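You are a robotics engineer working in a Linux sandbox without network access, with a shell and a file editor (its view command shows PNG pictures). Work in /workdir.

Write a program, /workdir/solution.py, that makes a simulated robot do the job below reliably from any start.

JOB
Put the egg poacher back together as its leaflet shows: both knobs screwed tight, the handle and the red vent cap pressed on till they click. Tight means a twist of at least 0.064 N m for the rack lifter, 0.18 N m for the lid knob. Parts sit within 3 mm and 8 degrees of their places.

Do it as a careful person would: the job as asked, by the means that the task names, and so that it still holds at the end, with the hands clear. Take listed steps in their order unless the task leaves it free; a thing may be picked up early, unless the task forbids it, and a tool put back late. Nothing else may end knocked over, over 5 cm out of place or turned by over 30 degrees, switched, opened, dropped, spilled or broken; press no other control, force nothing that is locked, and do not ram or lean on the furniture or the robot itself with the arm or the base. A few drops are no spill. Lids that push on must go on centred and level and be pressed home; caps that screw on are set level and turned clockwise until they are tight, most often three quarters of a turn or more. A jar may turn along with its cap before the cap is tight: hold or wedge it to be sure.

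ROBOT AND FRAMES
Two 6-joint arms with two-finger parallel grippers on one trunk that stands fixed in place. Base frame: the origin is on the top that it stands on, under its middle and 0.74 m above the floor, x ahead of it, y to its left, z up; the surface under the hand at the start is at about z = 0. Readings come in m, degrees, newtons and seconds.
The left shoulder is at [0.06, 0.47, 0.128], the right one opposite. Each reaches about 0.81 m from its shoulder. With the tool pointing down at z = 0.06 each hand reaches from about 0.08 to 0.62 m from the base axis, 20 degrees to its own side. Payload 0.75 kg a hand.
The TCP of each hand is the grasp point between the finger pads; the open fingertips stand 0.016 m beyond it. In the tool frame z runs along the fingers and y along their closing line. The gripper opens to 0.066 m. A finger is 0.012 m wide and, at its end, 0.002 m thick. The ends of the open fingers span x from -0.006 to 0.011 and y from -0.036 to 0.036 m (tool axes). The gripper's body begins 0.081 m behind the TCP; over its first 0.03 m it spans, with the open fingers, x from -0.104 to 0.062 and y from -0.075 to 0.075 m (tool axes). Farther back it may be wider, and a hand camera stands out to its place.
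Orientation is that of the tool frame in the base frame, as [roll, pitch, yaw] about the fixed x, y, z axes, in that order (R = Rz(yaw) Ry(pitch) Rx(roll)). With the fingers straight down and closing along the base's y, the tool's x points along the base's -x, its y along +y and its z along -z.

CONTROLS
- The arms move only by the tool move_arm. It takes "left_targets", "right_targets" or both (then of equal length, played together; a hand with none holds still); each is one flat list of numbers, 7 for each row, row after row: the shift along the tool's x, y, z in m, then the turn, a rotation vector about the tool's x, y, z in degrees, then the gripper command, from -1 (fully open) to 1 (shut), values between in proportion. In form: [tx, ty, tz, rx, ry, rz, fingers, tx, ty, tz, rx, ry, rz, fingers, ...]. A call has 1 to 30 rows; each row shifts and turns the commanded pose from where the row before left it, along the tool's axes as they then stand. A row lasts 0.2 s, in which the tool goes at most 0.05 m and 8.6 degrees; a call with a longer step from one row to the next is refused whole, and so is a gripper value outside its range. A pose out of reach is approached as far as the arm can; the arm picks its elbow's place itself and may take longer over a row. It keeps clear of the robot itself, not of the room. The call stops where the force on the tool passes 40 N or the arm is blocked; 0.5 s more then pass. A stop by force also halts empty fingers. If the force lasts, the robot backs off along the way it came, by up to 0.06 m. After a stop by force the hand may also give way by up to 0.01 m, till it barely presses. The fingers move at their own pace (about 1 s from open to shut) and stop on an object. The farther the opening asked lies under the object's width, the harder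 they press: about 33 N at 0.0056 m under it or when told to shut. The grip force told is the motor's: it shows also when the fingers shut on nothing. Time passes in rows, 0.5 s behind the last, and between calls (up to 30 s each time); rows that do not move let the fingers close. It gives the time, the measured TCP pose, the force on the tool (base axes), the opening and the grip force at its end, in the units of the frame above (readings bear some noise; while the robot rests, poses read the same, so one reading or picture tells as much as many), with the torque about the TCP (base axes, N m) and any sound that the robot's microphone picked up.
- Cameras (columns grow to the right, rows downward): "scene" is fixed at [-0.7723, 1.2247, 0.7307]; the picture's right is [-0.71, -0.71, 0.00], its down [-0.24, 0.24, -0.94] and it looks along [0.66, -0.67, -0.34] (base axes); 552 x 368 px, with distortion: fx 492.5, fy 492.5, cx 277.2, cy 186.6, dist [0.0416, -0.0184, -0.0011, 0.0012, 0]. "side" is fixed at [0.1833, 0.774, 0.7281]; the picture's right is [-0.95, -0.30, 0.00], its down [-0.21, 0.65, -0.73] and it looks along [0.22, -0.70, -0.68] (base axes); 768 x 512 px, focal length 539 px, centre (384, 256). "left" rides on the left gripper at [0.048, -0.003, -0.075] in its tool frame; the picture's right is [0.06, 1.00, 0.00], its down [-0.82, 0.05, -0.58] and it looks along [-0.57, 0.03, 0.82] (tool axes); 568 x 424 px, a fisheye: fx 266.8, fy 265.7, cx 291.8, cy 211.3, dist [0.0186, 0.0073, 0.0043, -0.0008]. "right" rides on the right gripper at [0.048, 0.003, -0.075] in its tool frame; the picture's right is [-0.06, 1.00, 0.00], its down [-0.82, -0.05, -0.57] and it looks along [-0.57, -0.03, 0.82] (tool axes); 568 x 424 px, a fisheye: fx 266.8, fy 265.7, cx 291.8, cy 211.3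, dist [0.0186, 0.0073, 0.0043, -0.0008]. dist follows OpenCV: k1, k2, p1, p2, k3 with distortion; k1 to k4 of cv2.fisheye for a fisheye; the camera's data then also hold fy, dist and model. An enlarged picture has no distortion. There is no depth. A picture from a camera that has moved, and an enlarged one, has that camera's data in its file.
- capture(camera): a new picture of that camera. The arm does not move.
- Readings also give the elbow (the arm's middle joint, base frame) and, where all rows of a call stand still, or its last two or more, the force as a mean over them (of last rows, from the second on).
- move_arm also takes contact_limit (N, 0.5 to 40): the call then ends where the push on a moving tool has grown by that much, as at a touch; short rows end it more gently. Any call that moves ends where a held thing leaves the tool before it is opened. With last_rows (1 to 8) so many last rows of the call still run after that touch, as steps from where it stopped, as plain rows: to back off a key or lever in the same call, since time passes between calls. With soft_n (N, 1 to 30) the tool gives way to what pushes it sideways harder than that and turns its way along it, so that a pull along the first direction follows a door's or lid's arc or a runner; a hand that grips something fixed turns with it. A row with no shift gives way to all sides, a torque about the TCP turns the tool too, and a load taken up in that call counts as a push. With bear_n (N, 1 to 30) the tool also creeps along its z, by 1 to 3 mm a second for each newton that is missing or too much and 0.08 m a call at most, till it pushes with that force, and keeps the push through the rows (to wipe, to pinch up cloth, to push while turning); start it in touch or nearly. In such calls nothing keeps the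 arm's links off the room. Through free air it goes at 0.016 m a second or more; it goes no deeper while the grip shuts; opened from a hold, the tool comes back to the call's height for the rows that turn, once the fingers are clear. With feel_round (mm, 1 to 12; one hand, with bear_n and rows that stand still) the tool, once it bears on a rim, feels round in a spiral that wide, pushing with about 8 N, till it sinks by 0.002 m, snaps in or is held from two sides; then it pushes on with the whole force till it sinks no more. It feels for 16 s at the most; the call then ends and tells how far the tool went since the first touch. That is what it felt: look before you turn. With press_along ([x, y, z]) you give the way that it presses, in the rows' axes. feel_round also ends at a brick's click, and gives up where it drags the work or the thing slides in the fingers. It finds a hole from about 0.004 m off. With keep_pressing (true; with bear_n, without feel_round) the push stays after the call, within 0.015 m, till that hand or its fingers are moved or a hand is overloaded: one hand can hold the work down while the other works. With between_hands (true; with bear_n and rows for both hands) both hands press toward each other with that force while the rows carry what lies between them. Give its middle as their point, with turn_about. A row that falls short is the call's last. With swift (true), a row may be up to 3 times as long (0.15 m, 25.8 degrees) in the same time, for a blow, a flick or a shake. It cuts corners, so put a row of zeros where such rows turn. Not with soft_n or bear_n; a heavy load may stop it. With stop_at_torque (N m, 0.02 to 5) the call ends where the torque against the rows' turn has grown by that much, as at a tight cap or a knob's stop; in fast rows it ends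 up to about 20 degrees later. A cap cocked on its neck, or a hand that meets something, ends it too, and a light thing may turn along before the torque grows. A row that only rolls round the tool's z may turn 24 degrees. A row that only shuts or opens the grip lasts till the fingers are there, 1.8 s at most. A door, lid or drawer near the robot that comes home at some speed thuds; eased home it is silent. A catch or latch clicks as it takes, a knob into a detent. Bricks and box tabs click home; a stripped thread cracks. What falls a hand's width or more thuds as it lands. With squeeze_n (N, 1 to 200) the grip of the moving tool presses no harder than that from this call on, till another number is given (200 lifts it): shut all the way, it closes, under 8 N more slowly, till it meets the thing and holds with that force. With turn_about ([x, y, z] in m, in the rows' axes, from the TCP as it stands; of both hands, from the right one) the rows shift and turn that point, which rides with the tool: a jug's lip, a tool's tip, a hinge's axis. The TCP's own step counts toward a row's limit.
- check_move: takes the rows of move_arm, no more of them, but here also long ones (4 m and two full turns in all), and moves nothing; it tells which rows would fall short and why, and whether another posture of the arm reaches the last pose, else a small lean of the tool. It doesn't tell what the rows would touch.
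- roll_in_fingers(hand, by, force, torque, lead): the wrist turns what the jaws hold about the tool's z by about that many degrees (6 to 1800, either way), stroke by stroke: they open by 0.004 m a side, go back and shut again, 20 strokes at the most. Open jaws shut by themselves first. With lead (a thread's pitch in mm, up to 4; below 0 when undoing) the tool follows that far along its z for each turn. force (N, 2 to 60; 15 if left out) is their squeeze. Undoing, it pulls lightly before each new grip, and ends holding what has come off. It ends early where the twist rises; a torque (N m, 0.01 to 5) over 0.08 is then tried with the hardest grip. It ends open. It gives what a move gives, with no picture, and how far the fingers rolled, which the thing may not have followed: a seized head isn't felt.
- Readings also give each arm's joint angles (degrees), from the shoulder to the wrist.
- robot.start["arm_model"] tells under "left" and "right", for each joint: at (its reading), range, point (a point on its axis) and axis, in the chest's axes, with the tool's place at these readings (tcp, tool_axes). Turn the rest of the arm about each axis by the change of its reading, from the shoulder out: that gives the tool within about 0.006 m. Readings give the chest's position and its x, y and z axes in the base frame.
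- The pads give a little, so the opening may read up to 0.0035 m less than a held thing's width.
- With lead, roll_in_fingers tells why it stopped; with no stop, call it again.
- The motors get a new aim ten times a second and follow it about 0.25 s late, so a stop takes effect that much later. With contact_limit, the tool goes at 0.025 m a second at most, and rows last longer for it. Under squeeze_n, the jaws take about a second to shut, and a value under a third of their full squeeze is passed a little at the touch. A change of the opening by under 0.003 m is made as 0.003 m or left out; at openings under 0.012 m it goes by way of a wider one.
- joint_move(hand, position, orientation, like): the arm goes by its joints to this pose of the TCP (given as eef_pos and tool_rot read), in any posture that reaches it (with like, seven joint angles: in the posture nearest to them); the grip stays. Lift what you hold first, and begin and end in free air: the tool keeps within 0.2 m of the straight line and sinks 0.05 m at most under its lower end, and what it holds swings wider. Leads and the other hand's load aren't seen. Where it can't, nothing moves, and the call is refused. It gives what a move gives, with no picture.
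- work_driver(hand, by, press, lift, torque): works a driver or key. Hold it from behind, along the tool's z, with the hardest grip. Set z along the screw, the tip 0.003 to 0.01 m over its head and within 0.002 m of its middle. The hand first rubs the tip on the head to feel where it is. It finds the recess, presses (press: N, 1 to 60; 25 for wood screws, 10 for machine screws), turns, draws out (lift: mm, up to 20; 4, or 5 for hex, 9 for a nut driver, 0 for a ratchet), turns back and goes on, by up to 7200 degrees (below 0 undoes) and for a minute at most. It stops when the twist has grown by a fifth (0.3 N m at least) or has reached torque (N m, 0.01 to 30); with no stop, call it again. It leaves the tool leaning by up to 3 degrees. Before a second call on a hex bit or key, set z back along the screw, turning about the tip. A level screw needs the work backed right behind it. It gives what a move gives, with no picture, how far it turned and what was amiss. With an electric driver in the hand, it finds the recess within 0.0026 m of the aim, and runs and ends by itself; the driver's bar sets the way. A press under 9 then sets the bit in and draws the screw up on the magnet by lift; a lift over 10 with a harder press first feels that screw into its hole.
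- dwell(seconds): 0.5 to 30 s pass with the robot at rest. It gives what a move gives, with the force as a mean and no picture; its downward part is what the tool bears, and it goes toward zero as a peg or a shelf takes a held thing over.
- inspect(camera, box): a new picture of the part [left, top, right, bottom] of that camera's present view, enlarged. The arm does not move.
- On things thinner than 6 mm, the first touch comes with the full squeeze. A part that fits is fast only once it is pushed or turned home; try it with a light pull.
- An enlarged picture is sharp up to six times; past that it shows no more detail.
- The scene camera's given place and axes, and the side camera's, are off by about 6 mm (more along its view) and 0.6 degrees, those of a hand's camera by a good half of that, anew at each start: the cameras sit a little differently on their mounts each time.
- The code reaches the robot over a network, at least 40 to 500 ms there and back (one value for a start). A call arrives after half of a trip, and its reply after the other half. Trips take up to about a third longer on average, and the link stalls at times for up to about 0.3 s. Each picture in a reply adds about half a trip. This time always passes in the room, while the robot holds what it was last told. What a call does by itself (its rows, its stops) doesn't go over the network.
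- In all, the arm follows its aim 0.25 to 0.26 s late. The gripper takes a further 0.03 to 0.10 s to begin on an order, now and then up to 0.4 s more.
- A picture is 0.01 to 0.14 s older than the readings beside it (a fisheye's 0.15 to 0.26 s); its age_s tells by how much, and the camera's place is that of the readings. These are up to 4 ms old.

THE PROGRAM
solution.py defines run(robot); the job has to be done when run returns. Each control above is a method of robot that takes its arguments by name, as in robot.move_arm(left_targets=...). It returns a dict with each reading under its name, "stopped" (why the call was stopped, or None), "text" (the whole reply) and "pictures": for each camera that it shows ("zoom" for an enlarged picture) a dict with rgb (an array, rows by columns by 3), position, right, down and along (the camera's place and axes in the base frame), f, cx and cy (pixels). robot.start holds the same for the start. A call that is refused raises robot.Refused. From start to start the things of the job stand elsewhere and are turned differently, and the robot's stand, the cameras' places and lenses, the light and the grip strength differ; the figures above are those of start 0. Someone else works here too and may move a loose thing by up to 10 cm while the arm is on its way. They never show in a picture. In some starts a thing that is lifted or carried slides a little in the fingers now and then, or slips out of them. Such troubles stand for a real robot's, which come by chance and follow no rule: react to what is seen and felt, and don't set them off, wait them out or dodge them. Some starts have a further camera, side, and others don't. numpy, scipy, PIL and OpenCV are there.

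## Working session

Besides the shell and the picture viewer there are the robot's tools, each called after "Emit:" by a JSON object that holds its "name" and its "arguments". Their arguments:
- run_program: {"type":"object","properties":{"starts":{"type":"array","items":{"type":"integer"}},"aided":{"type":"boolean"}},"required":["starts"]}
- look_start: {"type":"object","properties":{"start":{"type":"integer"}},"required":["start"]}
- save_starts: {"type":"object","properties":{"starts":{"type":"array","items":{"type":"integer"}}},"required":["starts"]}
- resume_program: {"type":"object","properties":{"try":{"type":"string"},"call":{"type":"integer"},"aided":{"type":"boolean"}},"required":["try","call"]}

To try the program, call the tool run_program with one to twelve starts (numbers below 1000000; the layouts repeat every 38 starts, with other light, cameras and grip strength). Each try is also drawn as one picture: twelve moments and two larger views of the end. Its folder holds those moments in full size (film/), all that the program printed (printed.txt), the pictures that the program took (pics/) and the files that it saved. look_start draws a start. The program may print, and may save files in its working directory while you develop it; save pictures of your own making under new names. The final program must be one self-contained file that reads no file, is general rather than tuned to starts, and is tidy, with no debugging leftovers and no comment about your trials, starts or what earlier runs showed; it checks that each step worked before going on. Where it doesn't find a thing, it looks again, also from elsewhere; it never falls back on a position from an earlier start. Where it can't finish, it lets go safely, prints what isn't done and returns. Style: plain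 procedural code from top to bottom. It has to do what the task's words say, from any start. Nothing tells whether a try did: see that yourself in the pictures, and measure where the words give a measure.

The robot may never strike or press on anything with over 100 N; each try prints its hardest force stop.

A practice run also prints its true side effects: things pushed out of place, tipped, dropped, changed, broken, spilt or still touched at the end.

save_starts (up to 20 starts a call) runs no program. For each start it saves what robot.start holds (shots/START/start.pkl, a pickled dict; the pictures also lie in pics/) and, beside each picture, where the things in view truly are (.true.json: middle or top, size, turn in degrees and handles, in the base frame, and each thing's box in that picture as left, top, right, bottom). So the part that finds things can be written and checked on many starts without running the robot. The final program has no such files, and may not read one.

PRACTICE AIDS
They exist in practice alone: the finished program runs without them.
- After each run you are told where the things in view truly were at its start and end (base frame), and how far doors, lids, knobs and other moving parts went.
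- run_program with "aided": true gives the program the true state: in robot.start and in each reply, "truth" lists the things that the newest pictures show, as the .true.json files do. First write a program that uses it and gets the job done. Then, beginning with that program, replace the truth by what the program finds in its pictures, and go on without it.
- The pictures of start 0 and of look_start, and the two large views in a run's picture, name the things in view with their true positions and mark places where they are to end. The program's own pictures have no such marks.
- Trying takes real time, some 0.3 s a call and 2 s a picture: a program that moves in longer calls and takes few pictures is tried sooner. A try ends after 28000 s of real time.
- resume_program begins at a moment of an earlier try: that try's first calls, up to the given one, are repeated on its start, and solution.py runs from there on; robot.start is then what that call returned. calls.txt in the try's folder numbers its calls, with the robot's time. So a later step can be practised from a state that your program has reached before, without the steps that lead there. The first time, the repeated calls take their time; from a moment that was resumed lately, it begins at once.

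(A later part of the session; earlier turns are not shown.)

```bash
cd /workdir && cat src/50_plan.py src/60_handle.py
```

```text
# ---------------------------------------------------------------- planning a grasp

def grasps(pinches, beyond, width, yaws, leans, cost=0, drop=0, fits=True):
    """Grasps at pinch poses of a part, the fingertips that far beyond them (mm and degrees).

    The part is let go drop above its seat; a grasp that is not fit for seating only moves it.
    """
    on_tool = MM * np.array([3.5, 0, 16 - beyond])
    return [SimpleNamespace(pose=pinch @ tool_at((0, 0, 0), yaw * DEG, lean * DEG) @ shift(-on_tool), on_tool=on_tool,
                            width=width * MM, cost=cost + (lean < 0), drop=drop * MM, fits=fits)
            for pinch in pinches for yaw in yaws for lean in leans]


LEANS = (0, 10, -10, 20, -20, 30)
ANY_LEAN = range(-170, 181, 10)
CUP_RIM = [spin(side * angle * DEG) @ shift(0.0312, 0, 0.026) @ turn(0, 13 * DEG, 0)
           for angle in range(75, 151, 15) for side in (1, -1)]
HANDLE_END = shift(-0.06, 0, 0.011)
HANDLE_EDGE = shift(0, 0.007, 0.0088) @ turn(-np.pi / 2, 0, 0)
GRASPS = {
    "rack": grasps([shift(0, 0, 0.015)], 5, 6, ANY_YAW / DEG, LEANS),
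    "lid": grasps([shift(0, 0, 0.032)], 6, 6, ANY_YAW / DEG, LEANS),
    "cup": grasps([shift(0.032, 0, 0.038)], 5, 3, (90, -90), LEANS) + grasps(CUP_RIM, 3.5, 6, (90, -90), LEANS, 5, 4)
    + grasps([shift(0, 0, 0.007)], 6, 49, ANY_YAW / DEG, range(120, 241, 10), 5, fits=False),
    "handle": grasps([shift(-0.057, 0, 0.01)], 6, 24, (180, 0), (0,))
    + grasps([shift(x, 0, 0.01) for x in (-0.03, 0, 0.03)], 6, 24, (180, 0), LEANS, fits=False),
    "handle's end": grasps([spin(yaw) @ HANDLE_END for yaw in (0, np.pi)], 6, 24, (0,), (37,)),
    "handle's edge": grasps([spin(yaw) @ HANDLE_EDGE for yaw in (0, np.pi)], 4, 17.6, (0, 180), (0,)),
    "lifter": grasps([shift(0, 0, 0.017)], 6, 21, (0,), ANY_LEAN),
    "knob": grasps([shift(0, 0, 0.021)], 6, 37, (0,), ANY_LEAN),
    "guard": grasps([shift(0, 0, 0.0045)], 3.7, 44, (0,), LEANS),
    "cap": grasps([shift(0, 0, 0.008)], 5, 15, (0,), ANY_LEAN),
}


# From roomy to tight: how far the hand keeps from other things, how much wider than the part it opens,
# how far the fingers' slanted backs may nudge a thing aside, and the cost.
CLEARANCES = ((6 * MM, 0.014, 0, 0), (2 * MM, 0.014, 0, 5), (0, 0.008, 0, 15), (0, 0.006, 5 * MM, 40))


@cache
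def hand_points(width, graze=0.0):
    """Points on the underside of the gripper with its fingers this wide open, their backs thinner by graze."""
    points = []
    for back in (0, 6, 12, 20, 30, 45, 60, 80):
        for x in np.linspace(-1.2 - 0.4 * back, 9 + 0.2 * back, 4):
            for y in np.linspace(0, 2 + max(0.47 * back - graze / MM, 0), 3) + width / MM / 2:
                points += [(x, y, 16 - back), (x, -y, 16 - back)]
    points += [(x, y, -81) for x in np.linspace(-104, 62, 12) for y in np.linspace(-75, 75, 11)]
    points += [(x, y, -68) for x in (40, 60, 78) for y in (-25, 0, 25)]
    return MM * np.array(points)


def is_clear(points, heights):
    return bool((points[:, 2] > height_at(heights, points) - 1.5 * MM).all())


def maps_round(thing):
    return [height_map([thing], margin) for margin, *_ in CLEARANCES]


def clearance(at, grasp, maps):
    """What the room round the hand at this pose costs, and how wide the fingers may open there."""
    for heights, (_, slack, graze, cost) in zip(maps, CLEARANCES):
        gap = min(grasp.width + slack, FULL_OPENING)
        if is_clear(apply(at, hand_points(gap, graze)), heights):
            return cost, gap
    return np.inf, None


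def strain(hand, pose):
    """What it costs the arm to stand at this pose; infinite where it can't."""
    span = norm(wrist_from_shoulder(hand, pose))
    if span > 0.601 or is_at_wall(hand, pose) or not -0.52 < pose[1, 3] < 0.62:
        return np.inf
    q = joints_for(hand, pose) - state.arm[hand].offsets
    if q[1] < -45 * DEG or abs(q[5]) > 165 * DEG or not 12 * DEG < q[4] < 122 * DEG:
        return np.inf
    from_mast = norm(apply(pose, [0, 0, -WRIST_TO_TCP])[:2])
    return ((max(0, span - 0.565) / 0.015) ** 2 + (max(0, 0.25 - span) / 0.03) ** 2
            + (q[5] / (110 * DEG)) ** 2 + (max(0, 0.105 - from_mast) / 0.005) ** 2)


def off_mast(pose):
    """The pose moved out from the robot's mast till the gripper can turn freely."""
    body = apply(pose, [0, 0, -0.1]) * LEVEL
    return shift(body * max(0.165 / norm(body) - 1, 0)) @ pose


def stand(hand, grasp, poses, maps):
    """The least cost of holding a part at one of these poses, and that pose."""
    best = (np.inf, None)
    for pose in poses:
        at = pose @ grasp.pose
        tilt = tilt_of(at @ DOWN)
        if tilt > 45 * DEG:
            continue
        cost = (tilt / (20 * DEG)) ** 2 + max(strain(hand, at), strain(hand, off_mast(shift(0, 0, 0.04) @ at)))
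        if maps and cost < best[0]:
            cost += clearance(at, grasp, maps)[0] + 30 * is_shunned(at)
        if cost < best[0]:
            best = (cost, pose)
    return best


def twins(kind, pose):
    """The poses in which a part looks the same."""
    return [pose @ spin(yaw) for yaw in (ANY_YAW if kind in ROUND else ANY_YAW[::6] if kind == "rack" else [0])]


def all_ways(hold):
    return [SimpleNamespace(cost=grasp.cost, hand=hand, grasp=grasp) for grasp in GRASPS[hold] for hand in HANDS]


def is_shunned(pose):
    """Whether the fingers have failed to get to about this pose."""
    misses = [inverse(pose) @ other for other in state.shunned]
    return any(norm(place_of(miss)) < 0.015 and norm(rotation_vector(miss)) < 20 * DEG for miss in misses)


def ways_to_pick(thing, hold=None):
    """Each hand and grasp that can take a part as it lies, the least costly first."""
    maps = maps_round(thing)
    poses = twins(thing.kind, thing.pose) if thing.kind in ROUND else [thing.pose]
    ways = []
    for way in all_ways(hold or thing.kind):
        cost, way.start = stand(way.hand, way.grasp, poses, maps)
        if way.start is not None:
            way.cost, way.gap = way.cost + cost, clearance(way.start @ way.grasp.pose, way.grasp, maps)[1]
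            ways.append(way)
    return sorted(ways, key=lambda way: way.cost)


def best_way(ways, goals, maps=()):
    """Of these ways to hold a part, the best one to take it to one of the goals, or None."""
    best = None
    for way in ways:
        if best and way.cost >= best.cost:
            break
        cost, goal = stand(way.hand, way.grasp, goals, maps)
        if goal is not None and (not best or way.cost + 2 * cost < best.cost):
            best = SimpleNamespace(**{**vars(way), "cost": way.cost + 2 * cost, "goal": goal})
    return best


def ways_to_seat(kind, goals):
    """The best few hands and grasps that can hold such a part at one of the goals."""
    ways = [best_way([way], goals) for way in all_ways(kind) if way.grasp.fits]
    return sorted(filter(None, ways), key=lambda way: way.cost)[:8]


def free_spots(thing, shared, avoid):
    """Level places with room for a part, near and roomy ones first; shared ones suit both arms."""
    heights = height_map([thing], extra=state.reserved)
    radius = RADIUS[thing.kind]
    room = distance_from(heights > BOARD_TOP + 1 * MM)
    level = distance_from(cv2.morphologyEx((heights > 1 * MM).astype(np.uint8), cv2.MORPH_GRADIENT, disc(1)))
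    spots = np.array([(x, y, 0) for x in np.arange(0.11, 0.5, 0.015) for y in np.arange(-0.42, 0.42, 0.015)])
    spots[:, 2] = height_at(heights, spots)
    spots = spots[(height_at(room, spots) > radius + 6 * MM) & (height_at(level, spots) > min(radius + 8 * MM, 0.07))]
    if avoid:
        spots = spots[norm(spots - middle_of(avoid)) > RADIUS[avoid.kind] + radius + 0.06]
    reach = np.array([norm((spots - shoulder)[:, :2]) for shoulder in SHOULDER.values()])
    cost = (norm(spots - place_of(thing.pose)) / 0.1
            + (np.maximum(radius + 0.045 - height_at(room, spots), 0) / 0.015) ** 2
            + np.maximum((reach.max(0) if shared else reach.min(0)) - 0.52, 0) / 0.015
            + np.maximum(0.25 - reach.min(0), 0) / 0.02 + np.maximum(0.17 - norm(spots), 0) / 0.02)
    return spots[np.argsort(cost)]


def lying(kind, tilt, yaw=0.0):
    """A part's pose on level ground, turned about its axis and tilted."""
    pose = turn(0, tilt, 0) @ spin(yaw)
    return shift(0, 0, -apply(pose, POINTS[kind])[:, 2].min()) @ pose


def way_aside(thing, ways, onward=(), avoid=None):
    """A way to set a part down on a free spot, as near to upright as it can be turned, or None.

    Standing upright there, it has to suit one of the onward ways; lying, it has to suit being stood up.
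    """
    kind, maps, now = thing.kind, maps_round(thing)[:2], tilt_of(thing.pose)
    spots = free_spots(thing, bool(onward), avoid)
    righting = [way for way in all_ways(kind) if kind in ROUND and tilt_of(way.grasp.pose @ DOWN) < 55 * DEG]
    tilts = [tilt for tilt in DEG * np.array([15, 75, 90, 105, 125]) if tilt < now - 30 * DEG]
    for tilt in [0, *tilts] + [now] * bool(righting and now > 45 * DEG):
        then = onward if tilt == 0 else righting if tilt > 45 * DEG else ()
        settled = np.array(twins(kind, lying(kind, min(tilt, 80 * DEG)))[::12])
        for pose in [lying(kind, tilt, yaw) for yaw in (ANY_YAW[::2] if tilt else [0])]:
            usable = [way for way in ways if tilt_of(pose @ way.grasp.pose @ DOWN) < 45 * DEG
                      and (tilt == 0 or abs((pose @ way.grasp.pose)[2, 1]) < 0.3)]
            for spot in spots[:120:3] if usable else []:
                places = [shift(spot) @ spin(yaw) for yaw in ANY_YAW]
                goals = [place @ pose for place in places if not then or best_way(then, place @ settled, maps)]
                if way := best_way(usable[:20], goals, maps):
                    return way
    return None


def tipping():
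    """Where the tool, holding the handle by its edge, lets it go so that it tips onto its face."""
    return [shift(0, 0, 3 * MM) @ spin(-np.pi / 2) @ lying("handle", 43 * DEG, np.pi / 2)
            @ GRASPS["handle's edge"][0].pose]


def turning():
    """The tool's way when it lays the handle down end over end.

    The far end stays on the ground, and the handle swivels between the fingers.
    """
    poses = []
    for share in np.linspace(0, 1, 15):
        angle = 105 + 72 * share
        grasp, = grasps([HANDLE_END], 6, 24, (0,), (angle - 68 + 45 * share ** 2,))
        poses.append(shift(-0.07 * (1 + np.cos(angle * DEG)), 0, 0) @ lying("handle", angle * DEG) @ grasp.pose)
    return poses


def room_for(hand, thing, poses):
    """The best free spot, with its turn, at which the hand can go through these poses."""
    heights, points = height_map([thing], 6 * MM), hand_points(0.04)

    def cost(place):
        clear = all(is_clear(apply(place @ pose, points), heights) for pose in poses[::2])
        return max(strain(hand, place @ pose) for pose in poses[::2]) if clear else np.inf

    places = [shift(spot) @ spin(yaw) for spot in free_spots(thing, True, None)[:120:4] for yaw in ANY_YAW]
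    best = min(places, key=cost, default=None)
    if best is None or cost(best) == np.inf:
        raise Trouble(f"there is no room to turn the {thing.kind} over")
    return best


# ---------------------------------------------------------------- getting about

def take_turn(hand):
    """Gives this arm the room by parking the other."""
    other = state.working
    if other not in (None, hand):
        travel(other, survey_pose(other, *SURVEY[-1]))
    state.working = hand


def travel(hand, goal):
    """Goes to a pose up, across and down, high enough for the fingers and their load."""
    take_turn(hand)
    now = tool(hand)
    reach, depth = 0.055, TIP
    if state.load:
        held = apply(state.in_hand, POINTS[state.load.kind])
        hanging = np.vstack([apply(pose, held) - place_of(pose) for pose in (now, goal)])
        reach, depth = max(reach, norm(hanging[:, :2]).max() + 0.02), max(depth, -hanging[:, 2].min())
    ends = [polar(hand, shift(0, 0, max(0.13 - pose[2, 3], 0)) @ pose) for pose in (now, goal)]
    path = [place_of(pose) for pose in path_between(hand, *ends, 30)]
    heights = height_map()
    heights[heights > 0.14] = 0
    under = max(height_at(heights, path + out * heading(way)).max()
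                for way in ANY_YAW for out in np.linspace(0, reach, 6))
    level = max(under, BOARD_TOP) + depth + 0.035
    start, end = (off_wall(hand, shift(0, 0, max(level - pose[2, 3], 0)) @ pose) for pose in (now, goal))
    for stop in (start, off_mast(start), off_mast(end), end):
        by, rotate = correction(hand, stop)
        if norm(by) > 8 * MM or norm(rotate) > 5 * DEG:
            move(hand, stop, within=0.015, tries=2)
    if norm(place_of(end) - place_of(goal)) > 5 * MM:
        move(hand, goal, within=8 * MM)


def rise(hand, by):
    move(hand, shift(0, 0, by) @ tool(hand), within=0.012, pace=0.012, tries=2)


# ---------------------------------------------------------------- looking for a part

def vantages(hand, thing, distance, count):
    """Tool poses from which the camera sees a part at a slant, from different sides."""
    middle = middle_of(thing)
    heights, tight, points = height_map([thing, *fitted_to(thing)]), height_map(margin=0.01), hand_points(FULL_OPENING)
    body = apply(thing.pose, POINTS[thing.kind][::5]) + [0, 0, 2 * MM]
    options = []
    for yaw in ANY_YAW:
        for back, up, cost in ((1, 1, 0), (0.7, 1.1, 1.5), (1.3, 1.1, 1.5), (1.1, 1.4, 2), (1.8, 1.3, 5)):
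            eye = middle + distance * (np.array([0, 0, up]) - back * heading(yaw))
            pose = tool_at(eye + 0.048 * heading(yaw) - [0, 0, 0.075], yaw)
            cost += strain(hand, pose)
            if cost < np.inf and is_clear(apply(pose, points) - [0, 0, 0.015], tight):
                options.append([cost + 8 * (1 - in_sight(heights, eye, body).mean()), yaw, pose])
    chosen = []
    while options and len(chosen) < count:
        _, yaw, pose = min(options, key=first)
        chosen.append(pose)
        for option in options:
            option[0] += 10 * max(np.cos(option[1] - yaw), 0) ** 2
    return chosen


def nearest_hand(place):
    return min(HANDS, key=lambda hand: norm(place - SHOULDER[hand]) - 0.04 * (hand == state.working))


def seek(thing, everywhere):
    """Wide pictures from round a part's last place, or of the whole table; the poses that they suggest."""
    views, near = [], nearest_hand(middle_of(thing))
    for hand in HANDS if everywhere else [near]:
        take_turn(hand)
        set_fingers(hand, FULL_OPENING)
        for pose in [survey_pose(hand, *stop) for stop in SURVEY] if everywhere else vantages(hand, thing, 0.22, 3):
            travel(hand, pose)
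            views.append(look(hand))
    found = [(score - (not everywhere) * 4 * max(norm(place_of(pose) - place_of(thing.pose)) - 0.12, 0), pose)
             for score, pose in ranked_candidates(thing.kind, views, thing)]
    return [pose for score, pose in sorted(found, key=first, reverse=True) if score > 0.6]


def guesses_for(thing, hand):
    """Where a part may be: at its last place, where its base has taken it, near by, anywhere."""
    yield thing.pose
    if thing.base and the("lid").base is None:
        examine(thing.base, hand)
        yield thing.pose
    for everywhere in (False, True):
        for pose in seek(thing, everywhere)[:2]:
            yield pose if among(thing, loose()) else shift(place_of(pose)) @ spin(yaw_of(thing.pose))


def examine(thing, hand=None, sides=2):
    """Finds out from several sides how a part lies, seeking it if it is not where it was; returns the views."""
    for guess in guesses_for(thing, hand):
        last, views = thing.pose, []
        set_pose(thing, guess)
        looker = hand or nearest_hand(middle_of(thing))
        take_turn(looker)
        set_fingers(looker, FULL_OPENING)
        for pose in vantages(looker, thing, 0.17 + 0.3 * RADIUS[thing.kind], sides):
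            travel(looker, pose)
            views.append(look_at(looker, middle_of(thing), RADIUS[thing.kind] + 0.03))
        if work_out_pose(thing, views):
            return views
        set_pose(thing, last)
    raise Trouble(f"the {thing.kind} was not found")


# ---------------------------------------------------------------- picking up and putting down

def refit_held(hand):
    """Looks at the part in the fingers and notes how it lies there."""
    thing, held, pinch = state.load, state.in_hand, state.grasp.on_tool
    view = look_at(hand, apply(tool(hand), pinch), min(2.2 * RADIUS[thing.kind], 0.12))
    camera = inverse(state.arm[hand].mount)
    down = -tool(hand)[2, :3]
    turns = DEG * np.array([4 if thing.kind == "cup" else 1, 2.5, 2])
    pitches = [np.array([0, 0, 0, 0, pitch * DEG, 0, 0]) for pitch in (5, -5, 10, -10, 15, -15, 20, -20)]
    slides = [np.array([0, 0, 0, 0, 0, 0, slide * MM]) for slide in (3, 6, 9, 12, 15)]

    def moved(x):
        return shift(x[6] * down) @ displaced(held, x, pinch)

    def sights(x):
        return [(view, shape, camera @ moved(x)) for shape, _ in layers_of(thing)]

    windows = windows_from(7 * MM, 0.5 * MM)
    x, share = fit_firmly(sights, [1.5 * MM, 0.7 * MM, 1 * MM, *turns, 0.1 * MM], windows, pitches)
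    # A part that slides in the fingers goes downward, which the camera can mistake for a shift.
    spread = [0.4 * MM, 0.5 * MM, 0.3 * MM, *turns / 2, 10 * MM]
    slid, slid_share = max((fit(sights, spread, windows[2:], start) for start in slides), key=lambda found: found[1])
    if slid[6] > 2 * MM and slid_share > (0.92 * share if norm(x[:3]) > 1.2 * MM else share + 0.06):
        x, share = slid, slid_share
    if share > fit(sights, [1e-6] * 7, [0.5 * MM])[1] + 0.04:
        state.in_hand = moved(x)
    thing.pose = tool(hand) @ state.in_hand
    if share < 0.3:
        raise Trouble(f"the {thing.kind} does not lie in the fingers as it should")


def pick(thing, way):
    """Takes a part from where it lies and lifts it a little."""
    hand, grasp, thing.pose = way.hand, way.grasp, way.start
    take_turn(hand)
    set_fingers(hand, min(grasp.width + 0.03, FULL_OPENING))
    closing = (thing.pose @ grasp.pose)[:3, 1]
    up = (UP - closing[2] * closing) / np.sqrt(1 - closing[2] ** 2)
    travel(hand, shift(0.045 * up) @ thing.pose @ grasp.pose)
    share = refit(thing, [look_at(hand, middle_of(thing), RADIUS[thing.kind] + 0.02)], side=4 * MM, yaw=2 * DEG)
    if share < 0.48 or norm(place_of(thing.pose) - place_of(way.start)) > 0.012:
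        raise Trouble(f"the {thing.kind} is no longer where it was")
    set_fingers(hand, way.gap)
    goal = thing.pose @ grasp.pose
    centre_on(hand, goal, within=1.5 * MM, up=up)
    sink_to(hand, goal, short=0.8 * MM, up=up)
    relax(hand, keep=7)
    centre_on(hand, goal, within=1 * MM, tries=2, up=up)
    if norm(correction(hand, goal)[0]) > 6 * MM or height_over(hand, goal) > 4 * MM:
        state.shunned.append(goal)
        raise Trouble(f"the fingers did not get round the {thing.kind}")
    held = inverse(tool(hand)) @ thing.pose
    set_fingers(hand, 0)
    if not max(grasp.width - 6 * MM, 1 * MM) < opening(hand) < grasp.width + 3 * MM:
        raise Trouble(f"the fingers did not close on the {thing.kind}")
    centred = shift(0, -apply(held @ grasp.pose, grasp.on_tool)[1], 0) @ held
    state.load, state.grasp, state.in_hand, state.taken_from = thing, grasp, centred, goal
    if thing.kind == "handle" and norm(place_of(thing.pose) - place_of(resting(thing, FITS["handle"].seat))) < 0.02:
        # Drooping on the pan's tongue, it would bind there.
        move(hand, thing.pose @ shift(-0.06) @ turn(0, -4 * DEG, 0) @ shift(0.06) @ inverse(centred), tries=1)
    rise(hand, 0.03)
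    refit_held(hand)


def let_go(hand, slack):
    """Opens the fingers by that much and draws them off upward."""
    relax(hand)
    thing, state.load = state.load, None
    thing.pose = tool(hand) @ state.in_hand
    set_fingers(hand, state.grasp.width + slack)
    rise(hand, 0.04)
    set_fingers(hand, FULL_OPENING)


def put_down(hand, pose):
    """Sets the part in the fingers down at this pose."""
    travel(hand, shift(0, 0, 0.025) @ pose @ inverse(state.in_hand))
    refit_held(hand)
    sink_to(hand, pose @ inverse(state.in_hand))
    let_go(hand, 0.014)


def set_aside(thing, onward=(), avoid=None):
    """Moves a part to a free spot, well away from the part to avoid; tells whether there was a way to."""
    way = way_aside(thing, ways_to_pick(thing), onward, avoid)
    if way:
        pick(thing, way)
        put_down(way.hand, way.goal)
    return bool(way)


def make_way(thing, onward=()):
    """Moves a part to a free spot, or else a neighbour that keeps the fingers from it."""
    if set_aside(thing, onward):
        return
    for other in sorted(loose(), key=lambda other: distance_between(thing, other)):
        if other is not thing and distance_between(thing, other) < 0.06:
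            examine(other)
            if set_aside(other, avoid=thing):
                return
    raise Trouble(f"the {thing.kind} can't be taken as it lies")


def roll_over(thing):
    """Tips the handle flat if it lies on its side, else turns it upside down."""
    hold, poses = ("handle's edge", tipping()) if is_on_edge(thing) else ("handle's end", turning())
    ways = ways_to_pick(thing, hold)
    if not ways:
        make_way(thing, all_ways(hold))
        return
    hand = ways[0].hand
    place = room_for(hand, thing, poses)
    pick(thing, ways[0])
    travel(hand, shift(0, 0, 0.02) @ place @ poses[0])
    sink_to(hand, place @ poses[0])
    state.handle_inverted = False
    send(hand, [inverse(here) @ there for here, there in zip(poses, poses[1:])])
    sink_to(hand, place @ poses[-1], short=3 * MM)
    relax(hand)
    state.load, thing.pose = None, place
    set_fingers(hand, state.grasp.width + 0.014)
    send(hand, [shift(0, 0, -0.01)] * 3)
    rise(hand, 0.03)
    examine(the("pan"), hand)


def free_the_hand():
    """After trouble: sets down what the working hand holds and draws it back."""
    hand = state.working
    if state.load:
        try:
            relax(hand)
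            rise(hand, 0.03)
            thing = state.load
            thing.pose = tool(hand) @ state.in_hand
            grasp = SimpleNamespace(pose=inverse(state.in_hand), width=state.grasp.width)
            way = way_aside(thing, [SimpleNamespace(cost=0, hand=hand, grasp=grasp)])
            goal = way.goal @ grasp.pose if way else state.taken_from
            travel(hand, shift(0, 0, 0.03) @ goal)
            sink_to(hand, goal)
            let_go(hand, 0.014)
            return
        except Trouble:
            state.load = None
    relax(hand)
    set_fingers(hand, opening(hand) + 0.014)
    nudge(hand, np.array([0, 0, 0.05]), rows=4)
```

```bash
cd /workdir && cat src/70_steps.py; cat devlog.py; cat tmp/drops.py
```

```text
# ---------------------------------------------------------------- fitting the parts

def fitting(base, seat, entry, rest, press=0, twist=0, peek=(30, 0)):
    """How a part is fitted (mm): its base and its seat there, how far above the seat it first meets
    the base and where it comes to rest, the push (N) or the twist (N m) that takes it home from there,
    and the shift along the tool's x and y from which the seat shows past the part."""
    return SimpleNamespace(base=base, seat=shift(MM * np.array(seat)), entry=entry * MM, rest=rest * MM,
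                           press=press, twist=twist, peek=MM * np.array([*peek, 0]))


FITS = {
    "rack": fitting("pan", (0, 0, 28), 30, 0, peek=(0, 0)),
    "handle": fitting("pan", (178.5, 0, 36), 12, 5, press=22, peek=(-30, 45)),
    "cup": fitting("rack", (50, 0, -17.5), 27, 0),
    "lifter": fitting("rack", (0, 0, 8.5), 11, 6, twist=0.11),
    "lid": fitting("pan", (0, 0, 52), 7, 0, peek=(0, 0)),
    "cap": fitting("lid", (0, 46, 24.2), 8.5, 1, press=16),
    "guard": fitting("lid", (0, 0, 22.3), 17.5, 0),
    "knob": fitting("lid", (0, 0, 30.3), 10, 5, twist=0.27),
}
# Where the fingertips press on a part that has to click, and how far apart they are.
PRESS_SPOT = {"handle": ((-0.063, 0, 0.0176), 0.012), "cap": ((0, 0, 0.0139), 0.004)}
PLAY = 1.5 * MM                 # how far a fitted part may sit off its seat's axis
PAN_REACH = 0.548               # the pan's axis must be this near the right shoulder for screwing


def bear_down(hand, rows, force, rotate=(0, 0, 0), **options):
    nudge(hand, np.zeros(3), rotate, rows, bear_n=force, press_along=[float(x) for x in -tool(hand)[2, :3]], **options)


def is_in_place(thing, base, view):
    """Looks past a part in the fingers where its base is; tells whether the view shows that.

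    A cup may hide most of the rack, which goes with the pan; for the handle, the pan's tongue has to show.
    """
    marks = [base, the("pan")] if thing.kind == "cup" else [base]
    if all(refit(mark, [view], side=3 * MM, height=1.5 * MM, yaw=2 * DEG) < 0.33 for mark in marks):
        return False
    if thing.kind != "handle":
        return True
    share, pose = find_yaw(base, [view])
    return share > 0.5 and abs(yaw_of(inverse(base.pose) @ pose)) < 0.5 * DEG


def offer(hand, base, seat):
    """Slides the part in the fingers onto its seat, as far as it goes freely."""
    thing = state.load
    how = FITS[thing.kind]

    def goal(above):
        return shift(0, 0, above) @ levelled(base.pose) @ seat @ inverse(state.in_hand)

    for _ in range(3):
        hovers = [shift(goal(0)[:3, :3] @ (how.peek * [1, side, 1]) * LEVEL) @ goal(how.entry + 0.03)
                  for side in (1, -1)]
        travel(hand, min(hovers, key=lambda pose: strain(hand, pose)))
        refit_held(hand)
        wide = thing.kind in ("rack", "lid", "cup")
        view = look_at(hand, apply(goal(0), state.grasp.on_tool), 0.15 if wide else 0.075)
        if not is_in_place(thing, base, past_load(view)):
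            raise Trouble(f"the {base.kind} is no longer where it was")
        move(hand, goal(how.entry + 0.02), tries=1)
        centre_on(hand, goal(0), within=1 * MM)
        sink_to(hand, goal(how.entry + 5 * MM))
        refit_held(hand)
        centre_on(hand, goal(0), within=1 * MM if wide else 0.4 * MM)
        by, rotate = correction(hand, goal(0))
        if norm(by[:2]) > 4 * MM or norm(rotate) > 5 * DEG:
            raise Trouble(f"the {thing.kind} could not be lined up with its seat")
        state.heard = ""
        end = goal(how.rest + state.grasp.drop)
        enough = max(2.5 * MM, 0.3 * (how.entry - how.rest))
        sink_to(hand, end)
        if height_over(hand, end) > enough and thing.kind not in STEEL:
            relax(hand)
            bear_down(hand, 2, 10, feel_round=3)
        if height_over(hand, end) < enough:
            return
        relax(hand)
        rise(hand, 0.02)
    raise Trouble(f"the {thing.kind} did not go onto the {base.kind}")


def has_clicked():
    return state.heard.rfind("snap") > state.heard.rfind("pop")


def press_on_top(hand, thing):
    """Presses a part that has been let go with the fingertips; so it is free to line itself up."""
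    spot, width = PRESS_SPOT[thing.kind]
    held = thing.pose @ inverse(state.in_hand)
    goal = shift(apply(thing.pose, spot) - apply(held, (0.004, 0, TIP))) @ held
    set_fingers(hand, width)
    centre_on(hand, goal, within=1 * MM)
    sink_to(hand, goal)
    for force in range(FITS[thing.kind].press, 31, 2):
        if not has_clicked():
            bear_down(hand, 5, force)
    relax(hand)
    rise(hand, 0.03)


def press_home(hand, seated):
    """Presses the part in the fingers down till it clicks, and lets it go."""
    thing = state.load
    bear_down(hand, 10, FITS[thing.kind].press)
    if not has_clicked() and height_over(hand, seated @ inverse(state.in_hand)) > 4 * MM:
        raise Trouble(f"the {thing.kind} does not go down onto its seat")
    let_go(hand, 0.02)
    if not has_clicked():
        press_on_top(hand, thing)
    if not has_clicked():
        # The handle looks the same either way up, but clicks only one way.
        state.handle_inverted = thing.kind == "handle"
        raise Trouble(f"the {thing.kind} did not click")


def resting(thing, seat):
    """Where a part comes to rest that is let go on this seat."""
    how = FITS[thing.kind]
    return levelled(the(how.base).pose) @ shift(0, 0, how.rest) @ seat


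def sits_on(thing, seat, turned):
    """Whether a part, as last seen, rests on this seat, turned by no more than that.

    A cup that is level and that low can only be in its hole.
    """
    miss = inverse(resting(thing, seat)) @ thing.pose
    aside, lean = (0.012, 2.5 * DEG) if thing.kind == "cup" else (5 * MM, 3 * MM / RADIUS[thing.kind])
    return (norm(place_of(miss)[:2]) < aside and miss[2, 3] < 4 * MM and tilt_of(miss) < lean
            and (thing.kind in ROUND or abs(yaw_of(miss)) < turned))


def note_fitted(thing, seat):
    """Notes a part as fitted. It has little play on its seat; if it is seen farther off, the pan has moved."""
    miss = (place_of(thing.pose) - place_of(resting(thing, seat))) * LEVEL
    carry(the("pan"), shift(miss * (1 - PLAY / max(norm(miss), PLAY))))
    thing.base = the(FITS[thing.kind].base)


def is_seen_on(hand, thing, seat):
    """Looks from where the hand is whether a part that has been let go sits where it should."""
    view = look_at(hand, middle_of(thing), max(RADIUS[thing.kind] + 0.03, 0.08))
    thing.pose = resting(thing, seat)
    if thing.kind != "lid":
        refit(the(FITS[thing.kind].base), [view], side=3 * MM, yaw=1 * DEG)
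        thing.pose = resting(thing, seat)
    share = refit(thing, [view], side=3 * MM, height=2.5 * MM, tilt=2 * DEG)
    return share > 0.4 and sits_on(thing, seat, 4 * DEG)


def fit_part(thing, seats):
    """One attempt to take a loose part to one of these seats; tells whether it is there now."""
    how = FITS[thing.kind]
    base = the(how.base)
    examine(thing)
    if thing.kind == "handle" and (state.handle_inverted or is_on_edge(thing)):
        roll_over(thing)
        return False
    if not how.press and any(norm(place_of(thing.pose) - place_of(resting(thing, seat))) < 0.015 for seat in seats):
        examine(base, state.working)
        for seat in seats:
            if sits_on(thing, seat, 5 * DEG):
                note_fitted(thing, seat)
                return True
    goals = [base.pose @ seat for seat in seats]
    way = best_way([way for way in ways_to_pick(thing) if way.grasp.fits], goals)
    if way is None:
        if not (onward := ways_to_seat(thing.kind, goals)):
            raise Trouble(f"the seat of the {thing.kind} is out of reach")
        make_way(thing, onward)
        return False
    seat = inverse(base.pose) @ way.goal
    pick(thing, way)
    offer(way.hand, base, seat)
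    if how.press:
        press_home(way.hand, levelled(base.pose) @ seat)
        thing.pose = base.pose @ seat
    else:
        let_go(way.hand, 0.009 if thing.kind == "cup" else 0.02)
        if not is_seen_on(way.hand, thing, seat):
            return False
    note_fitted(thing, seat)
    return True


def persist(what, attempt, *arguments):
    """Repeats an attempt till it has a result, and returns that; clears up after each trouble."""
    troubles, shaken = 0, False
    for _ in range(12):
        try:
            if shaken:
                shaken = False
                examine(the("lid") if the("lid").base else the("pan"), sides=3)
            if result := attempt(*arguments):
                return result
        except Trouble as trouble:
            print(f"{what}: {trouble}")
            free_the_hand()
            troubles, shaken = troubles + 1, True
            if troubles == 5:
                break
    raise Trouble(f"{what} could not be done")


def install(kind, thing=None, seat=None):
    seats = twins(kind, FITS[kind].seat if seat is None else seat)
    persist(f"fitting the {kind}", fit_part, thing or the(kind), seats)


# ---------------------------------------------------------------- moving the pan

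def in_the_way(goal):
    """The room that the pan and its handle need to stand at the goal, and the parts in that room."""
    pan = the("pan")
    path = [make_thing("pan", shift(t * (place_of(goal) - place_of(pan.pose))) @ pan.pose) for t in (0.3, 0.65, 1)]
    room = path + [make_thing("handle", goal @ FITS["handle"].seat)]
    blockers = []
    for thing in loose():
        tall = height_map(state.things, extra=path if thing.kind == "handle" else room) > 0.045
        gaps = distance_from(tall & (height_map(state.things) <= 0.045))
        nearest = height_at(gaps, apply(thing.pose, POINTS[thing.kind])).min()
        if nearest < 6 * MM or height_at(gaps, middle_of(thing)) < 0.032:
            blockers.append(thing)
    return room, blockers


def pan_goal():
    """Where the right arm can turn the knobs: near the pan's place, with little in the way."""
    pan = the("pan")
    out = (place_of(pan.pose) - SHOULDER["right"]) * LEVEL
    if 0.4 < norm(out) < PAN_REACH + 6 * MM:
        return pan.pose
    steps = [PAN_REACH * heading(bearing(out) + swing * DEG) - out for swing in (0, 1, -1, 2, -2, 3, -3)]
    best = min(steps, key=lambda step: norm(step) / 0.015 + len(in_the_way(shift(step) @ pan.pose)[1]))
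    return shift(best) @ pan.pose


def drag_pan(goal):
    """Pinches the pan's rim and draws it to the goal."""
    pan, hand = the("pan"), "right"
    step = place_of(goal) - place_of(pan.pose)
    way = heading(bearing(step))
    pinch = min((tool_at(0.0965 * way + [0, 0, 0.052], bearing(way) + side * np.pi / 2) @ shift(-0.0035, 0, -0.011)
                 for side in (1, -1)), key=lambda pose: strain(hand, shift(place_of(pan.pose)) @ pose))
    travel(hand, shift(place_of(pan.pose) + [0, 0, 0.045]) @ pinch)
    if refit(pan, [look(hand)], side=3 * MM, yaw=1 * DEG) < 0.3:
        raise Trouble("the pan is no longer where it was")
    set_fingers(hand, 0.02)
    start = shift(place_of(pan.pose)) @ pinch
    centre_on(hand, start, within=1.5 * MM)
    sink_to(hand, start)
    set_fingers(hand, 0)
    start = tool(hand)
    for _ in range(20):
        by = correction(hand, shift(step) @ start)[0]
        if norm(by[:2]) < 2 * MM or not nudge(hand, by * min(1, 0.012 / norm(by)), rows=2):
            break
    set_pose(pan, shift((place_of(tool(hand)) - place_of(start)) * LEVEL) @ pan.pose)
    relax(hand)
    set_fingers(hand, 0.02)
    rise(hand, 0.04)


def place_pan():
    """One round of clearing the pan's way and drawing it into reach; tells whether it stands there."""
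    examine(the("pan"), "right")
    goal = pan_goal()
    state.reserved, blockers = in_the_way(goal)
    for thing in blockers:
        examine(thing)
        if among(thing, in_the_way(goal)[1]):
            make_way(thing)
    if in_the_way(goal)[1]:
        return False
    if goal is the("pan").pose:
        return True
    drag_pan(goal)
    return False


# ---------------------------------------------------------------- screwing

HEAD = {"lifter": (0.025, 0.021), "knob": (0.028, 0.037)}      # the TCP's height over the foot; the width
BEARING = {"lifter": 5, "knob": 9}      # the push (N) while a knob is run down
STROKE = 255 * DEG


def stand_over(thing, roll):
    """Brings the open fingers round a knob, on its axis, with the wrist at this roll."""
    hand = "right"
    place = place_of(thing.pose) + [0, 0, HEAD[thing.kind][0]]
    if abs(wrist_roll(hand) - roll) > 10 * DEG:
        roll_to(hand, roll, 23 * DEG)
    goal = tool_at(place, yaw_of(tool(hand) @ DOWN))
    if tool(hand)[2, 3] < place[2] - 2 * MM:
        move(hand, shift(0, 0, 3 * MM) @ goal, within=3 * MM, tries=2)
    centre_on(hand, goal, within=0.8 * MM)
    sink_to(hand, goal, short=1.5 * MM, most=8)


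def stroke(thing, angle, pace, force, twist):
    """Grips a knob, turns it bearing down, opens and turns back; tells whether the twist stopped it."""
    hand, count = "right", round(angle / pace)
    back = int(angle / (23.5 * DEG)) + 1
    loose_grip = grip_for(HEAD[thing.kind][1] + 0.013)
    rows = ([(np.eye(4), 1)] + [(spin(angle / count), 1)] * count + [(shift(0, 0, -3 * MM), loose_grip)]
            + [(spin(-angle / back), loose_grip)] * back)
    if play(hand, rows, bear_n=force, stop_at_torque=twist):
        return False
    reason = state.reply["stopped"]
    state.arm[hand].grip = 1
    relax(hand)
    set_fingers(hand, HEAD[thing.kind][1] + 0.013)
    if "torque" not in reason:
        raise Trouble(f"the hand was stopped: {reason}")
    return True


def come_over(thing):
    """Brings the right hand over a knob and looks where that stands."""
    hand, base = "right", thing.base
    out = place_of(thing.pose) - SHOULDER[hand]
    take_turn(hand)
    set_fingers(hand, FULL_OPENING)
    travel(hand, tool_at(place_of(thing.pose) + [0, 0, 0.065] - 0.02 * heading(bearing(out)), bearing(out)))
    if refit(thing, [look_at(hand, middle_of(thing), 0.045)], side=3 * MM, height=0.5 * MM) < 0.4:
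        raise Trouble(f"the {thing.kind} is not on the {base.kind}")
    move(hand, tool_at(place_of(thing.pose) + [0, 0, 0.05], bearing(out)), tries=1)
    set_fingers(hand, HEAD[thing.kind][1] + 0.013)


def is_tight(thing):
    """Tries a knob with a slow turn, pressing its base down firmly; tells whether that met the twist needed."""
    stand_over(thing, -30 * DEG)
    return stroke(thing, 50 * DEG, 2 * DEG, 15, FITS[thing.kind].twist)


def screw_down(thing):
    """Turns a knob till it is tight."""
    how = FITS[thing.kind]
    come_over(thing)
    lowest = (thing.base.pose @ how.seat)[2, 3]
    for _ in range(16):
        stand_over(thing, -STROKE / 2)
        if stroke(thing, STROKE, 15 * DEG, BEARING[thing.kind], 0.8 * how.twist) and is_tight(thing):
            thing.pose[2, 3] = lowest
            rise("right", 0.035)
            return True
        thing.pose[2, 3] = max(thing.pose[2, 3] - 0.7 * MM, lowest)
    raise Trouble(f"the {thing.kind} does not get tight")


def square_up(thing):
    """Looks how a knob's base is turned to the pan; if it is off, lifts it by the knob, turns it and tightens again."""
    hand, base, pan = "right", thing.base, the("pan")
    examine(base, hand)
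    examine(the("handle"), hand)
    pan.pose = shift(place_of(pan.pose)) @ spin(bearing(place_of(the("handle").pose) - place_of(base.pose)))
    off = wrap(yaw_of(base.pose) - yaw_of(pan.pose), np.pi / 2 if base.kind == "rack" else 2 * np.pi)
    if abs(off) < 3 * DEG:
        return True
    come_over(thing)
    stand_over(thing, -off / 2)
    set_fingers(hand, 0)
    start = tool(hand)
    for _ in range(8):
        if height_over(hand, start) < 1.5 * MM:
            nudge(hand, 2.5 * MM * UP)
    roll_to(hand, wrist_roll(hand) + off, 5 * DEG)
    set_pose(base, base.pose @ spin(-off))
    sink_to(hand, start @ spin(off), short=0.5 * MM, most=8)
    relax(hand)
    set_fingers(hand, HEAD[thing.kind][1] + 0.013)
    tight = is_tight(thing)
    rise(hand, 0.035)
    if not tight:
        screw_down(thing)
    return False


def screw_on(kind):
    install(kind)
    persist(f"tightening the {kind}", screw_down, the(kind))
    persist(f"squaring the {FITS[kind].base}", square_up, the(kind))


# ---------------------------------------------------------------- the job

CUP_SEATS = [spin(yaw) @ FITS["cup"].seat for yaw in ANY_YAW[3::6]]


def check(kind, hand):
    return persist(f"looking at the {kind}", examine, the(kind), hand)


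def install_cups():
    """The cups nearest to the right arm go into the holes farthest from the left one."""
    for seat in sorted(CUP_SEATS, key=lambda seat: -norm(place_of(the("rack").pose @ seat) - SHOULDER["left"])):
        install("cup", min(loose("cup"), key=lambda cup: norm(middle_of(cup) - SHOULDER["right"])), seat)


def turned_cups():
    """The cups in the rack that lean or whose tabs do not point outward, each with its seat."""
    views, turned = check("rack", "right"), []
    for cup in [thing for thing in state.things if thing.kind == "cup"]:
        seat = min(CUP_SEATS, key=lambda seat: norm(place_of(resting(cup, seat)) - place_of(cup.pose)))
        pose, cup.base = cup.pose, None
        refit(cup, views, side=3 * MM, height=2.5 * MM, tilt=2 * DEG)
        cup.pose = find_yaw(cup, views)[1]
        if not sits_on(cup, seat, 4.5 * DEG):
            turned.append((cup, seat))
        cup.pose, cup.base = pose, the("rack")
    return turned


def install_lifter():
    """Screws the lifter on; cups that have crept in their holes are set in anew, till none has to be taken out."""
    screw_on("lifter")
    for _ in range(6):
        state.taken_from = None
        for cup, seat in turned_cups():
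            cup.base = None
            install("cup", cup, seat)
        if state.taken_from is None:
            return
        persist("squaring the rack", square_up, the("lifter"))
    raise Trouble("the cups do not stay in their places")


def install_rack():
    check("pan", "right")
    install("rack")


def install_handle():
    persist("bringing the pan into reach", place_pan)
    install("handle")
    persist("keeping the pan in reach", place_pan)
    state.reserved = []
    check("rack", "right")


def install_lid():
    check("pan", "left")
    install("lid")


STEPS = [
    ("finding the parts", lambda: find_all(calibrate())),
    ("the rack", install_rack),
    ("the handle", install_handle),
    ("the cups", install_cups),
    ("the rack lifter", install_lifter),
    ("the lid", install_lid),
    ("the vent cap", lambda: install("cap")),
    ("the finger guard", lambda: install("guard")),
    ("the lid knob", lambda: screw_on("knob")),
]


def run(robot):
    begin(robot)
    for done, (name, step) in enumerate(STEPS):
        try:
            step()
        except Trouble as trouble:
            print(f"Stopped: {trouble}. Not done: {', '.join(name for name, _ in STEPS[done:])}.")
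            break
    else:
        print("The egg poacher is put together.")
    try:
        take_turn(None)
    except Trouble as trouble:
        print(f"The hand could not be parked: {trouble}.")


# ---- development only
import pickle, time, sys, os, traceback
np.set_printoptions(suppress=True,linewidth=220,precision=1)
_log=open('log.txt','w')
def log(*a):
    print(f"[{state.reply['time']:.0f}]",*a,file=_log); _log.flush()
def P(pose): return f"{place_of(pose)/MM} tilt{tilt_onto(pose[:3,2]*np.sign(pose[2,2]))[:2]/DEG} yaw{yaw_of(pose if pose[2,2]>0 else pose@DOWN)/DEG:.1f}{'' if pose[2,2]>0 else 'v'}"
def H(hand):
    r=state.reply; return f"{P(tool(hand))} F{r[hand+'_wrist_force']} T{r[hand+'_torque']} w{r[hand+'_width']} {r.get('stopped') or ''}"
def slim(v):
    d=dict(vars(v)); [d.pop(k,0) for k in ('image','free','heights')]; d['rgb']=cv2.imencode('.png',v.rgb)[1]; return d
_n=[0]
def overlay(view,items):
    im=view.rgb.copy()
    for c in cv2.findContours(view.free.astype(np.uint8),cv2.RETR_LIST,cv2.CHAIN_APPROX_NONE)[0]: cv2.polylines(im,[c],True,(0,120,255),1)
    for shape,T in items:
        uv=to_pixels(view,apply(T,outline(shape,T)[0]))
        for u,v in uv[is_free(view,uv)]: cv2.circle(im,(int(u*16),int(v*16)),10,(255,0,255),-1,cv2.LINE_AA,4)
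    return im
def snap(name,view,thing=None):
    items=[(s,inverse(view.camera)@o.pose) for s,o in layers_of(thing)] if thing else []
    _n[0]+=1; cv2.imwrite(f'{_n[0]:03d}_{name}.jpg',overlay(view,items)[...,::-1]); return _n[0]
def frozen(): return pickle.loads(pickle.dumps({k:v for k,v in vars(state).items() if k not in('robot','reply','arm')}))
def keep(name,thing,views,before,**more):
    pickle.dump(dict(state=before,index=next((i for i,t in enumerate(state.things) if t is thing),None),views=[slim(v) for v in views],arm={h:(a.offsets,a.mount,a.read_mount,a.cast) for h,a in state.arm.items()},truth=_last.get('truth'),**more),open(f'{_n[0]:03d}_{name}.pkl','wb'))
_last={}
def wrap_fn(name):
    def deco(f):
        g=globals()[name]; globals()[name]=lambda *a,**k: f(g,*a,**k)
    return deco
def vs_truth(thing):
    m=apply(thing.pose,[0,0,POINTS[thing.kind][:,2].max()/2]); T=[t for t in _last.get('truth') or [] if t['name'].split()[-1]==thing.kind]
    if not T: return ''
    t=min(T,key=lambda t:norm(np.array(t['centre'])-m)); return f"true{((np.array(t['centre'])-m)/MM).round().astype(int)} t{t['tilt']}"
@wrap_fn('refit')
def _(g,thing,views,**k):
    old=thing.pose; b=frozen(); s=g(thing,views,**k); n=snap('fit_'+thing.kind,views[0],thing); keep('fit_'+thing.kind,thing,views,b,k=k)
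    log(f'#{n} refit',thing.kind,f'{s:.2f}',(place_of(thing.pose)-place_of(old))/MM,'->',P(thing.pose)); return s
@wrap_fn('work_out_pose')
def _(g,thing,views):
    old=thing.pose; b=frozen(); t=time.time(); _last['yaw']=None; s=g(thing,views)
    for v in views: n=snap('exam_'+thing.kind,v,thing)
    keep('exam_'+thing.kind,thing,views,b)
    log(f'#{n} exam',thing.kind,s,f"{_last['dbg']:.2f}"+_last.pop('sh',''),'key',_last['yaw'],(place_of(thing.pose)-place_of(old))/MM,'->',P(thing.pose),vs_truth(thing)); return s
@wrap_fn('likeliest_pose')
def _(g,*a): r=g(*a); _last['dbg']=r[1]; return r
@wrap_fn('has_its_colour')
def _(g,views,kind,pose): r=g(views,kind,pose); _last['sh']=('' if r else ' COLOUR'); return r
@wrap_fn('find_yaw')
def _(g,*a): s=g(*a); _last['yaw']=round(float(s[0]),2); return s
@wrap_fn('find_all')
def _(g,views):
    keep('survey',None,views,frozen()); g(views)
    for t in state.things: log('found',t.kind,P(t.pose))
@wrap_fn('calibrate_joints')
def _(g,*a):
    r=g(*a); log('calibration',round(r[0],2),{h:(r[1][h][0]/DEG).round(1).tolist() for h in HANDS},P(r[2]),'cast',[round(float(a.cast),2) for a in state.arm.values()]); return r
@wrap_fn('ranked_candidates')
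def _(g,kind,views,without=None):
    r=g(kind,views,without)
    if without:
        for v in views[:3]: n=snap('seek_'+kind,v)
        keep('seek_'+kind,without,views,frozen()); log(f'#{n} SEEK',kind,[(round(float(s),2),(place_of(p)/MM).round().tolist()) for s,p in r])
    return r
@wrap_fn('look_at')
def _(g,*a): _last['v']=g(*a); return _last['v']
@wrap_fn('fit_firmly')
def _(g,*a): r=g(*a); _last['share']=r[1]; return r
@wrap_fn('refit_held')
def _(g,hand):
    old=state.in_hand; thing=state.load; p=apply(inverse(old),state.grasp.on_tool); b=frozen()
    try: g(hand)
    finally:
        n=snap('held_'+thing.kind,_last['v'],thing); keep('held_'+thing.kind,thing,[_last['v']],b)
        log(f'#{n} held',thing.kind,f"{_last['share']:.2f}",(apply(state.in_hand,p)-apply(old,p))/MM,rotation_vector(state.in_hand@inverse(old))/DEG,'w',opening(hand),vs_truth(thing))
@wrap_fn('pick')
def _(g,thing,way):
    log('PICK',thing.kind,way.hand,f'cost {way.cost:.1f} w{way.grasp.width}',P(way.start@way.grasp.pose),'=>',P(way.goal@way.grasp.pose)); g(thing,way)
@wrap_fn('sink_to')
def _(g,hand,goal,**k):
    _last['F']=[]; _last['goal']=goal; r=g(hand,goal,**k); log('  sink',r,correction(hand,goal)[0]/MM,' '.join(_last.pop('F'))); return r
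@wrap_fn('nudge')
def _(g,hand,*a,**k):
    r=g(hand,*a,**k)
    if 'F' in _last: _last['F'].append(f"{-correction(hand,_last['goal'])[0][2]/MM:.0f}:{state.reply[hand+'_wrist_force'][2]:.0f}")
    return r
@wrap_fn('stroke')
def _(g,thing,*a):
    z=tool('right')[:3,3]/MM; r=g(thing,*a); log('  stroke',r,'from',z,round(wrist_roll('right')/DEG),H('right')); return r
@wrap_fn('free_the_hand')
def _(g):
    log('TROUBLE',sys.exc_info()[1],H(state.working))
    try: snap('trouble',look(state.working))
    except Trouble as t: log('   and',t)
    g()
@wrap_fn('drag_pan')
def _(g,goal): log('DRAG',(place_of(goal)-place_of(the('pan').pose))/MM); g(goal)
@wrap_fn('make_way')
def _(g,thing,*a): log('MAKE WAY',thing.kind,len(a)); g(thing,*a)
class Counted:
    def __init__(s,r,n=0): s.r=r; s.n=n; s.start=r.start; s.Refused=r.Refused
    def __getattr__(s,k):
        def f(**a):
            out=getattr(s.r,k)(**a); s.n+=1
            if k in('capture','inspect'): _last['truth']=out.get('truth')
            else:
                extra=[l for l in out.get('text','').split('\n') if l and not l.startswith(('left_','right_','chest','time','stops so far','right joints','left joints'))]
                if extra: print('   call',s.n,{x:y for x,y in a.items() if 'targets' not in x and x!='press_along'},'|',' / '.join(extra).replace('; the commanded pose is now the measured one',''),file=_log)
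            return out
        return f
def checkpoint(name):
    state.reply=state.robot.move_arm(right_targets=[0,0,0,0,0,0,state.arm['right'].grip])
    d={k:v for k,v in vars(state).items() if k not in('robot','reply')}; d['n']=state.robot.n
    pickle.dump(d,open(f'cp_{name}.pkl','wb')); log('CHECKPOINT',name,'call',state.robot.n)
def restore(robot,f):
    d=pickle.load(open('/workdir/runs/'+f,'rb')); state.robot=Counted(robot,d.pop('n')); vars(state).update(d); state.reply=robot.start
_run=run
_begin=begin
RESUME=LAST=None
def run(robot):
    global begin
    steps=list(STEPS)
    def wrapped(k,f):
        def step():
            t=time.time(); log('=== STEP',k,steps[k][0]); f(); checkpoint(k+1); log(f'    real {time.time()-t:.0f}s')
        return step
    STEPS[:]=[(n,wrapped(k,f)) for k,(n,f) in enumerate(steps)]
    if LAST: STEPS[:]=STEPS[:LAST]
    if RESUME:
        STEPS[:]=STEPS[RESUME[1]:RESUME[2]]; begin=lambda r: restore(r,f'{RESUME[0]}/cp_{RESUME[1]}.pkl'); 
    else: begin=lambda r: _begin(Counted(r))
    try: _run(robot)
    except Exception: print(traceback.format_exc(),file=_log); _log.flush(); raise

def restore_kept(robot,cp,f,grips={}):
    restore(robot,cp); vars(state).update(pickle.load(open('/workdir/runs/'+f,'rb'))['state'])
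    for h,g in grips.items(): state.arm[h].grip=g
@wrap_fn('sits_on')
def _(g,thing,seat,turned):
    r=g(thing,seat,turned); m=inverse(resting(thing,seat))@thing.pose
    if abs(yaw_of(m))<40*DEG or thing.kind in ROUND and seat[0,0]>.999: log('   sits_on',thing.kind,r,P(m))
    return r
@wrap_fn('turned_cups')
def _(g): r=g(); log('TURNED',len(r)); return r

# development only: open the fingers once on the way, for the kinds in DROP
DROP=dict(rack=1,handle=1,cup=4,lifter=1,lid=1,cap=1,guard=1,knob=1)
_rng=None; _dropped=[]
@wrap_fn('offer')
def _(g,hand,base,seat):
    global _rng
    thing=state.load
    if _rng is None: _rng=np.random.default_rng(int(abs(state.robot.start['left_eef_pos'][0])*1e5))
    if DROP.get(thing.kind) and not among(thing,_dropped):
        _dropped.append(thing); DROP[thing.kind]-=1
        a=tool(hand); b=shift(0,0,FITS[thing.kind].entry+0.03)@levelled(base.pose)@seat@inverse(state.in_hand)
        t=min(_rng.uniform(0,1.35),1); p=polar(hand,a)+t*(polar(hand,b)-polar(hand,a)); p[2]=max(p[2],a[2,3]-SHOULDER[hand][2]+0.05)
        travel(hand,from_polar(hand,p)); log('DROP',thing.kind,f't={t:.2f}',P(tool(hand)@state.in_hand))
        state.load=None; set_fingers(hand,state.grasp.width+0.008); state.load=thing; set_fingers(hand,0)
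    g(hand,base,seat)
@wrap_fn('persist')
def _(g,what,*a):
    try: g(what,*a)
    except Trouble as t:
        log('GAVE UP',t)
        if a[0] is fit_part:
            th=a[1]; th.base=the(FITS[th.kind].base); th.pose=th.base.pose@a[2][0]
            if th.kind in('rack','lid','lifter','knob'): raise
        else: raise
FAR=0.6
```

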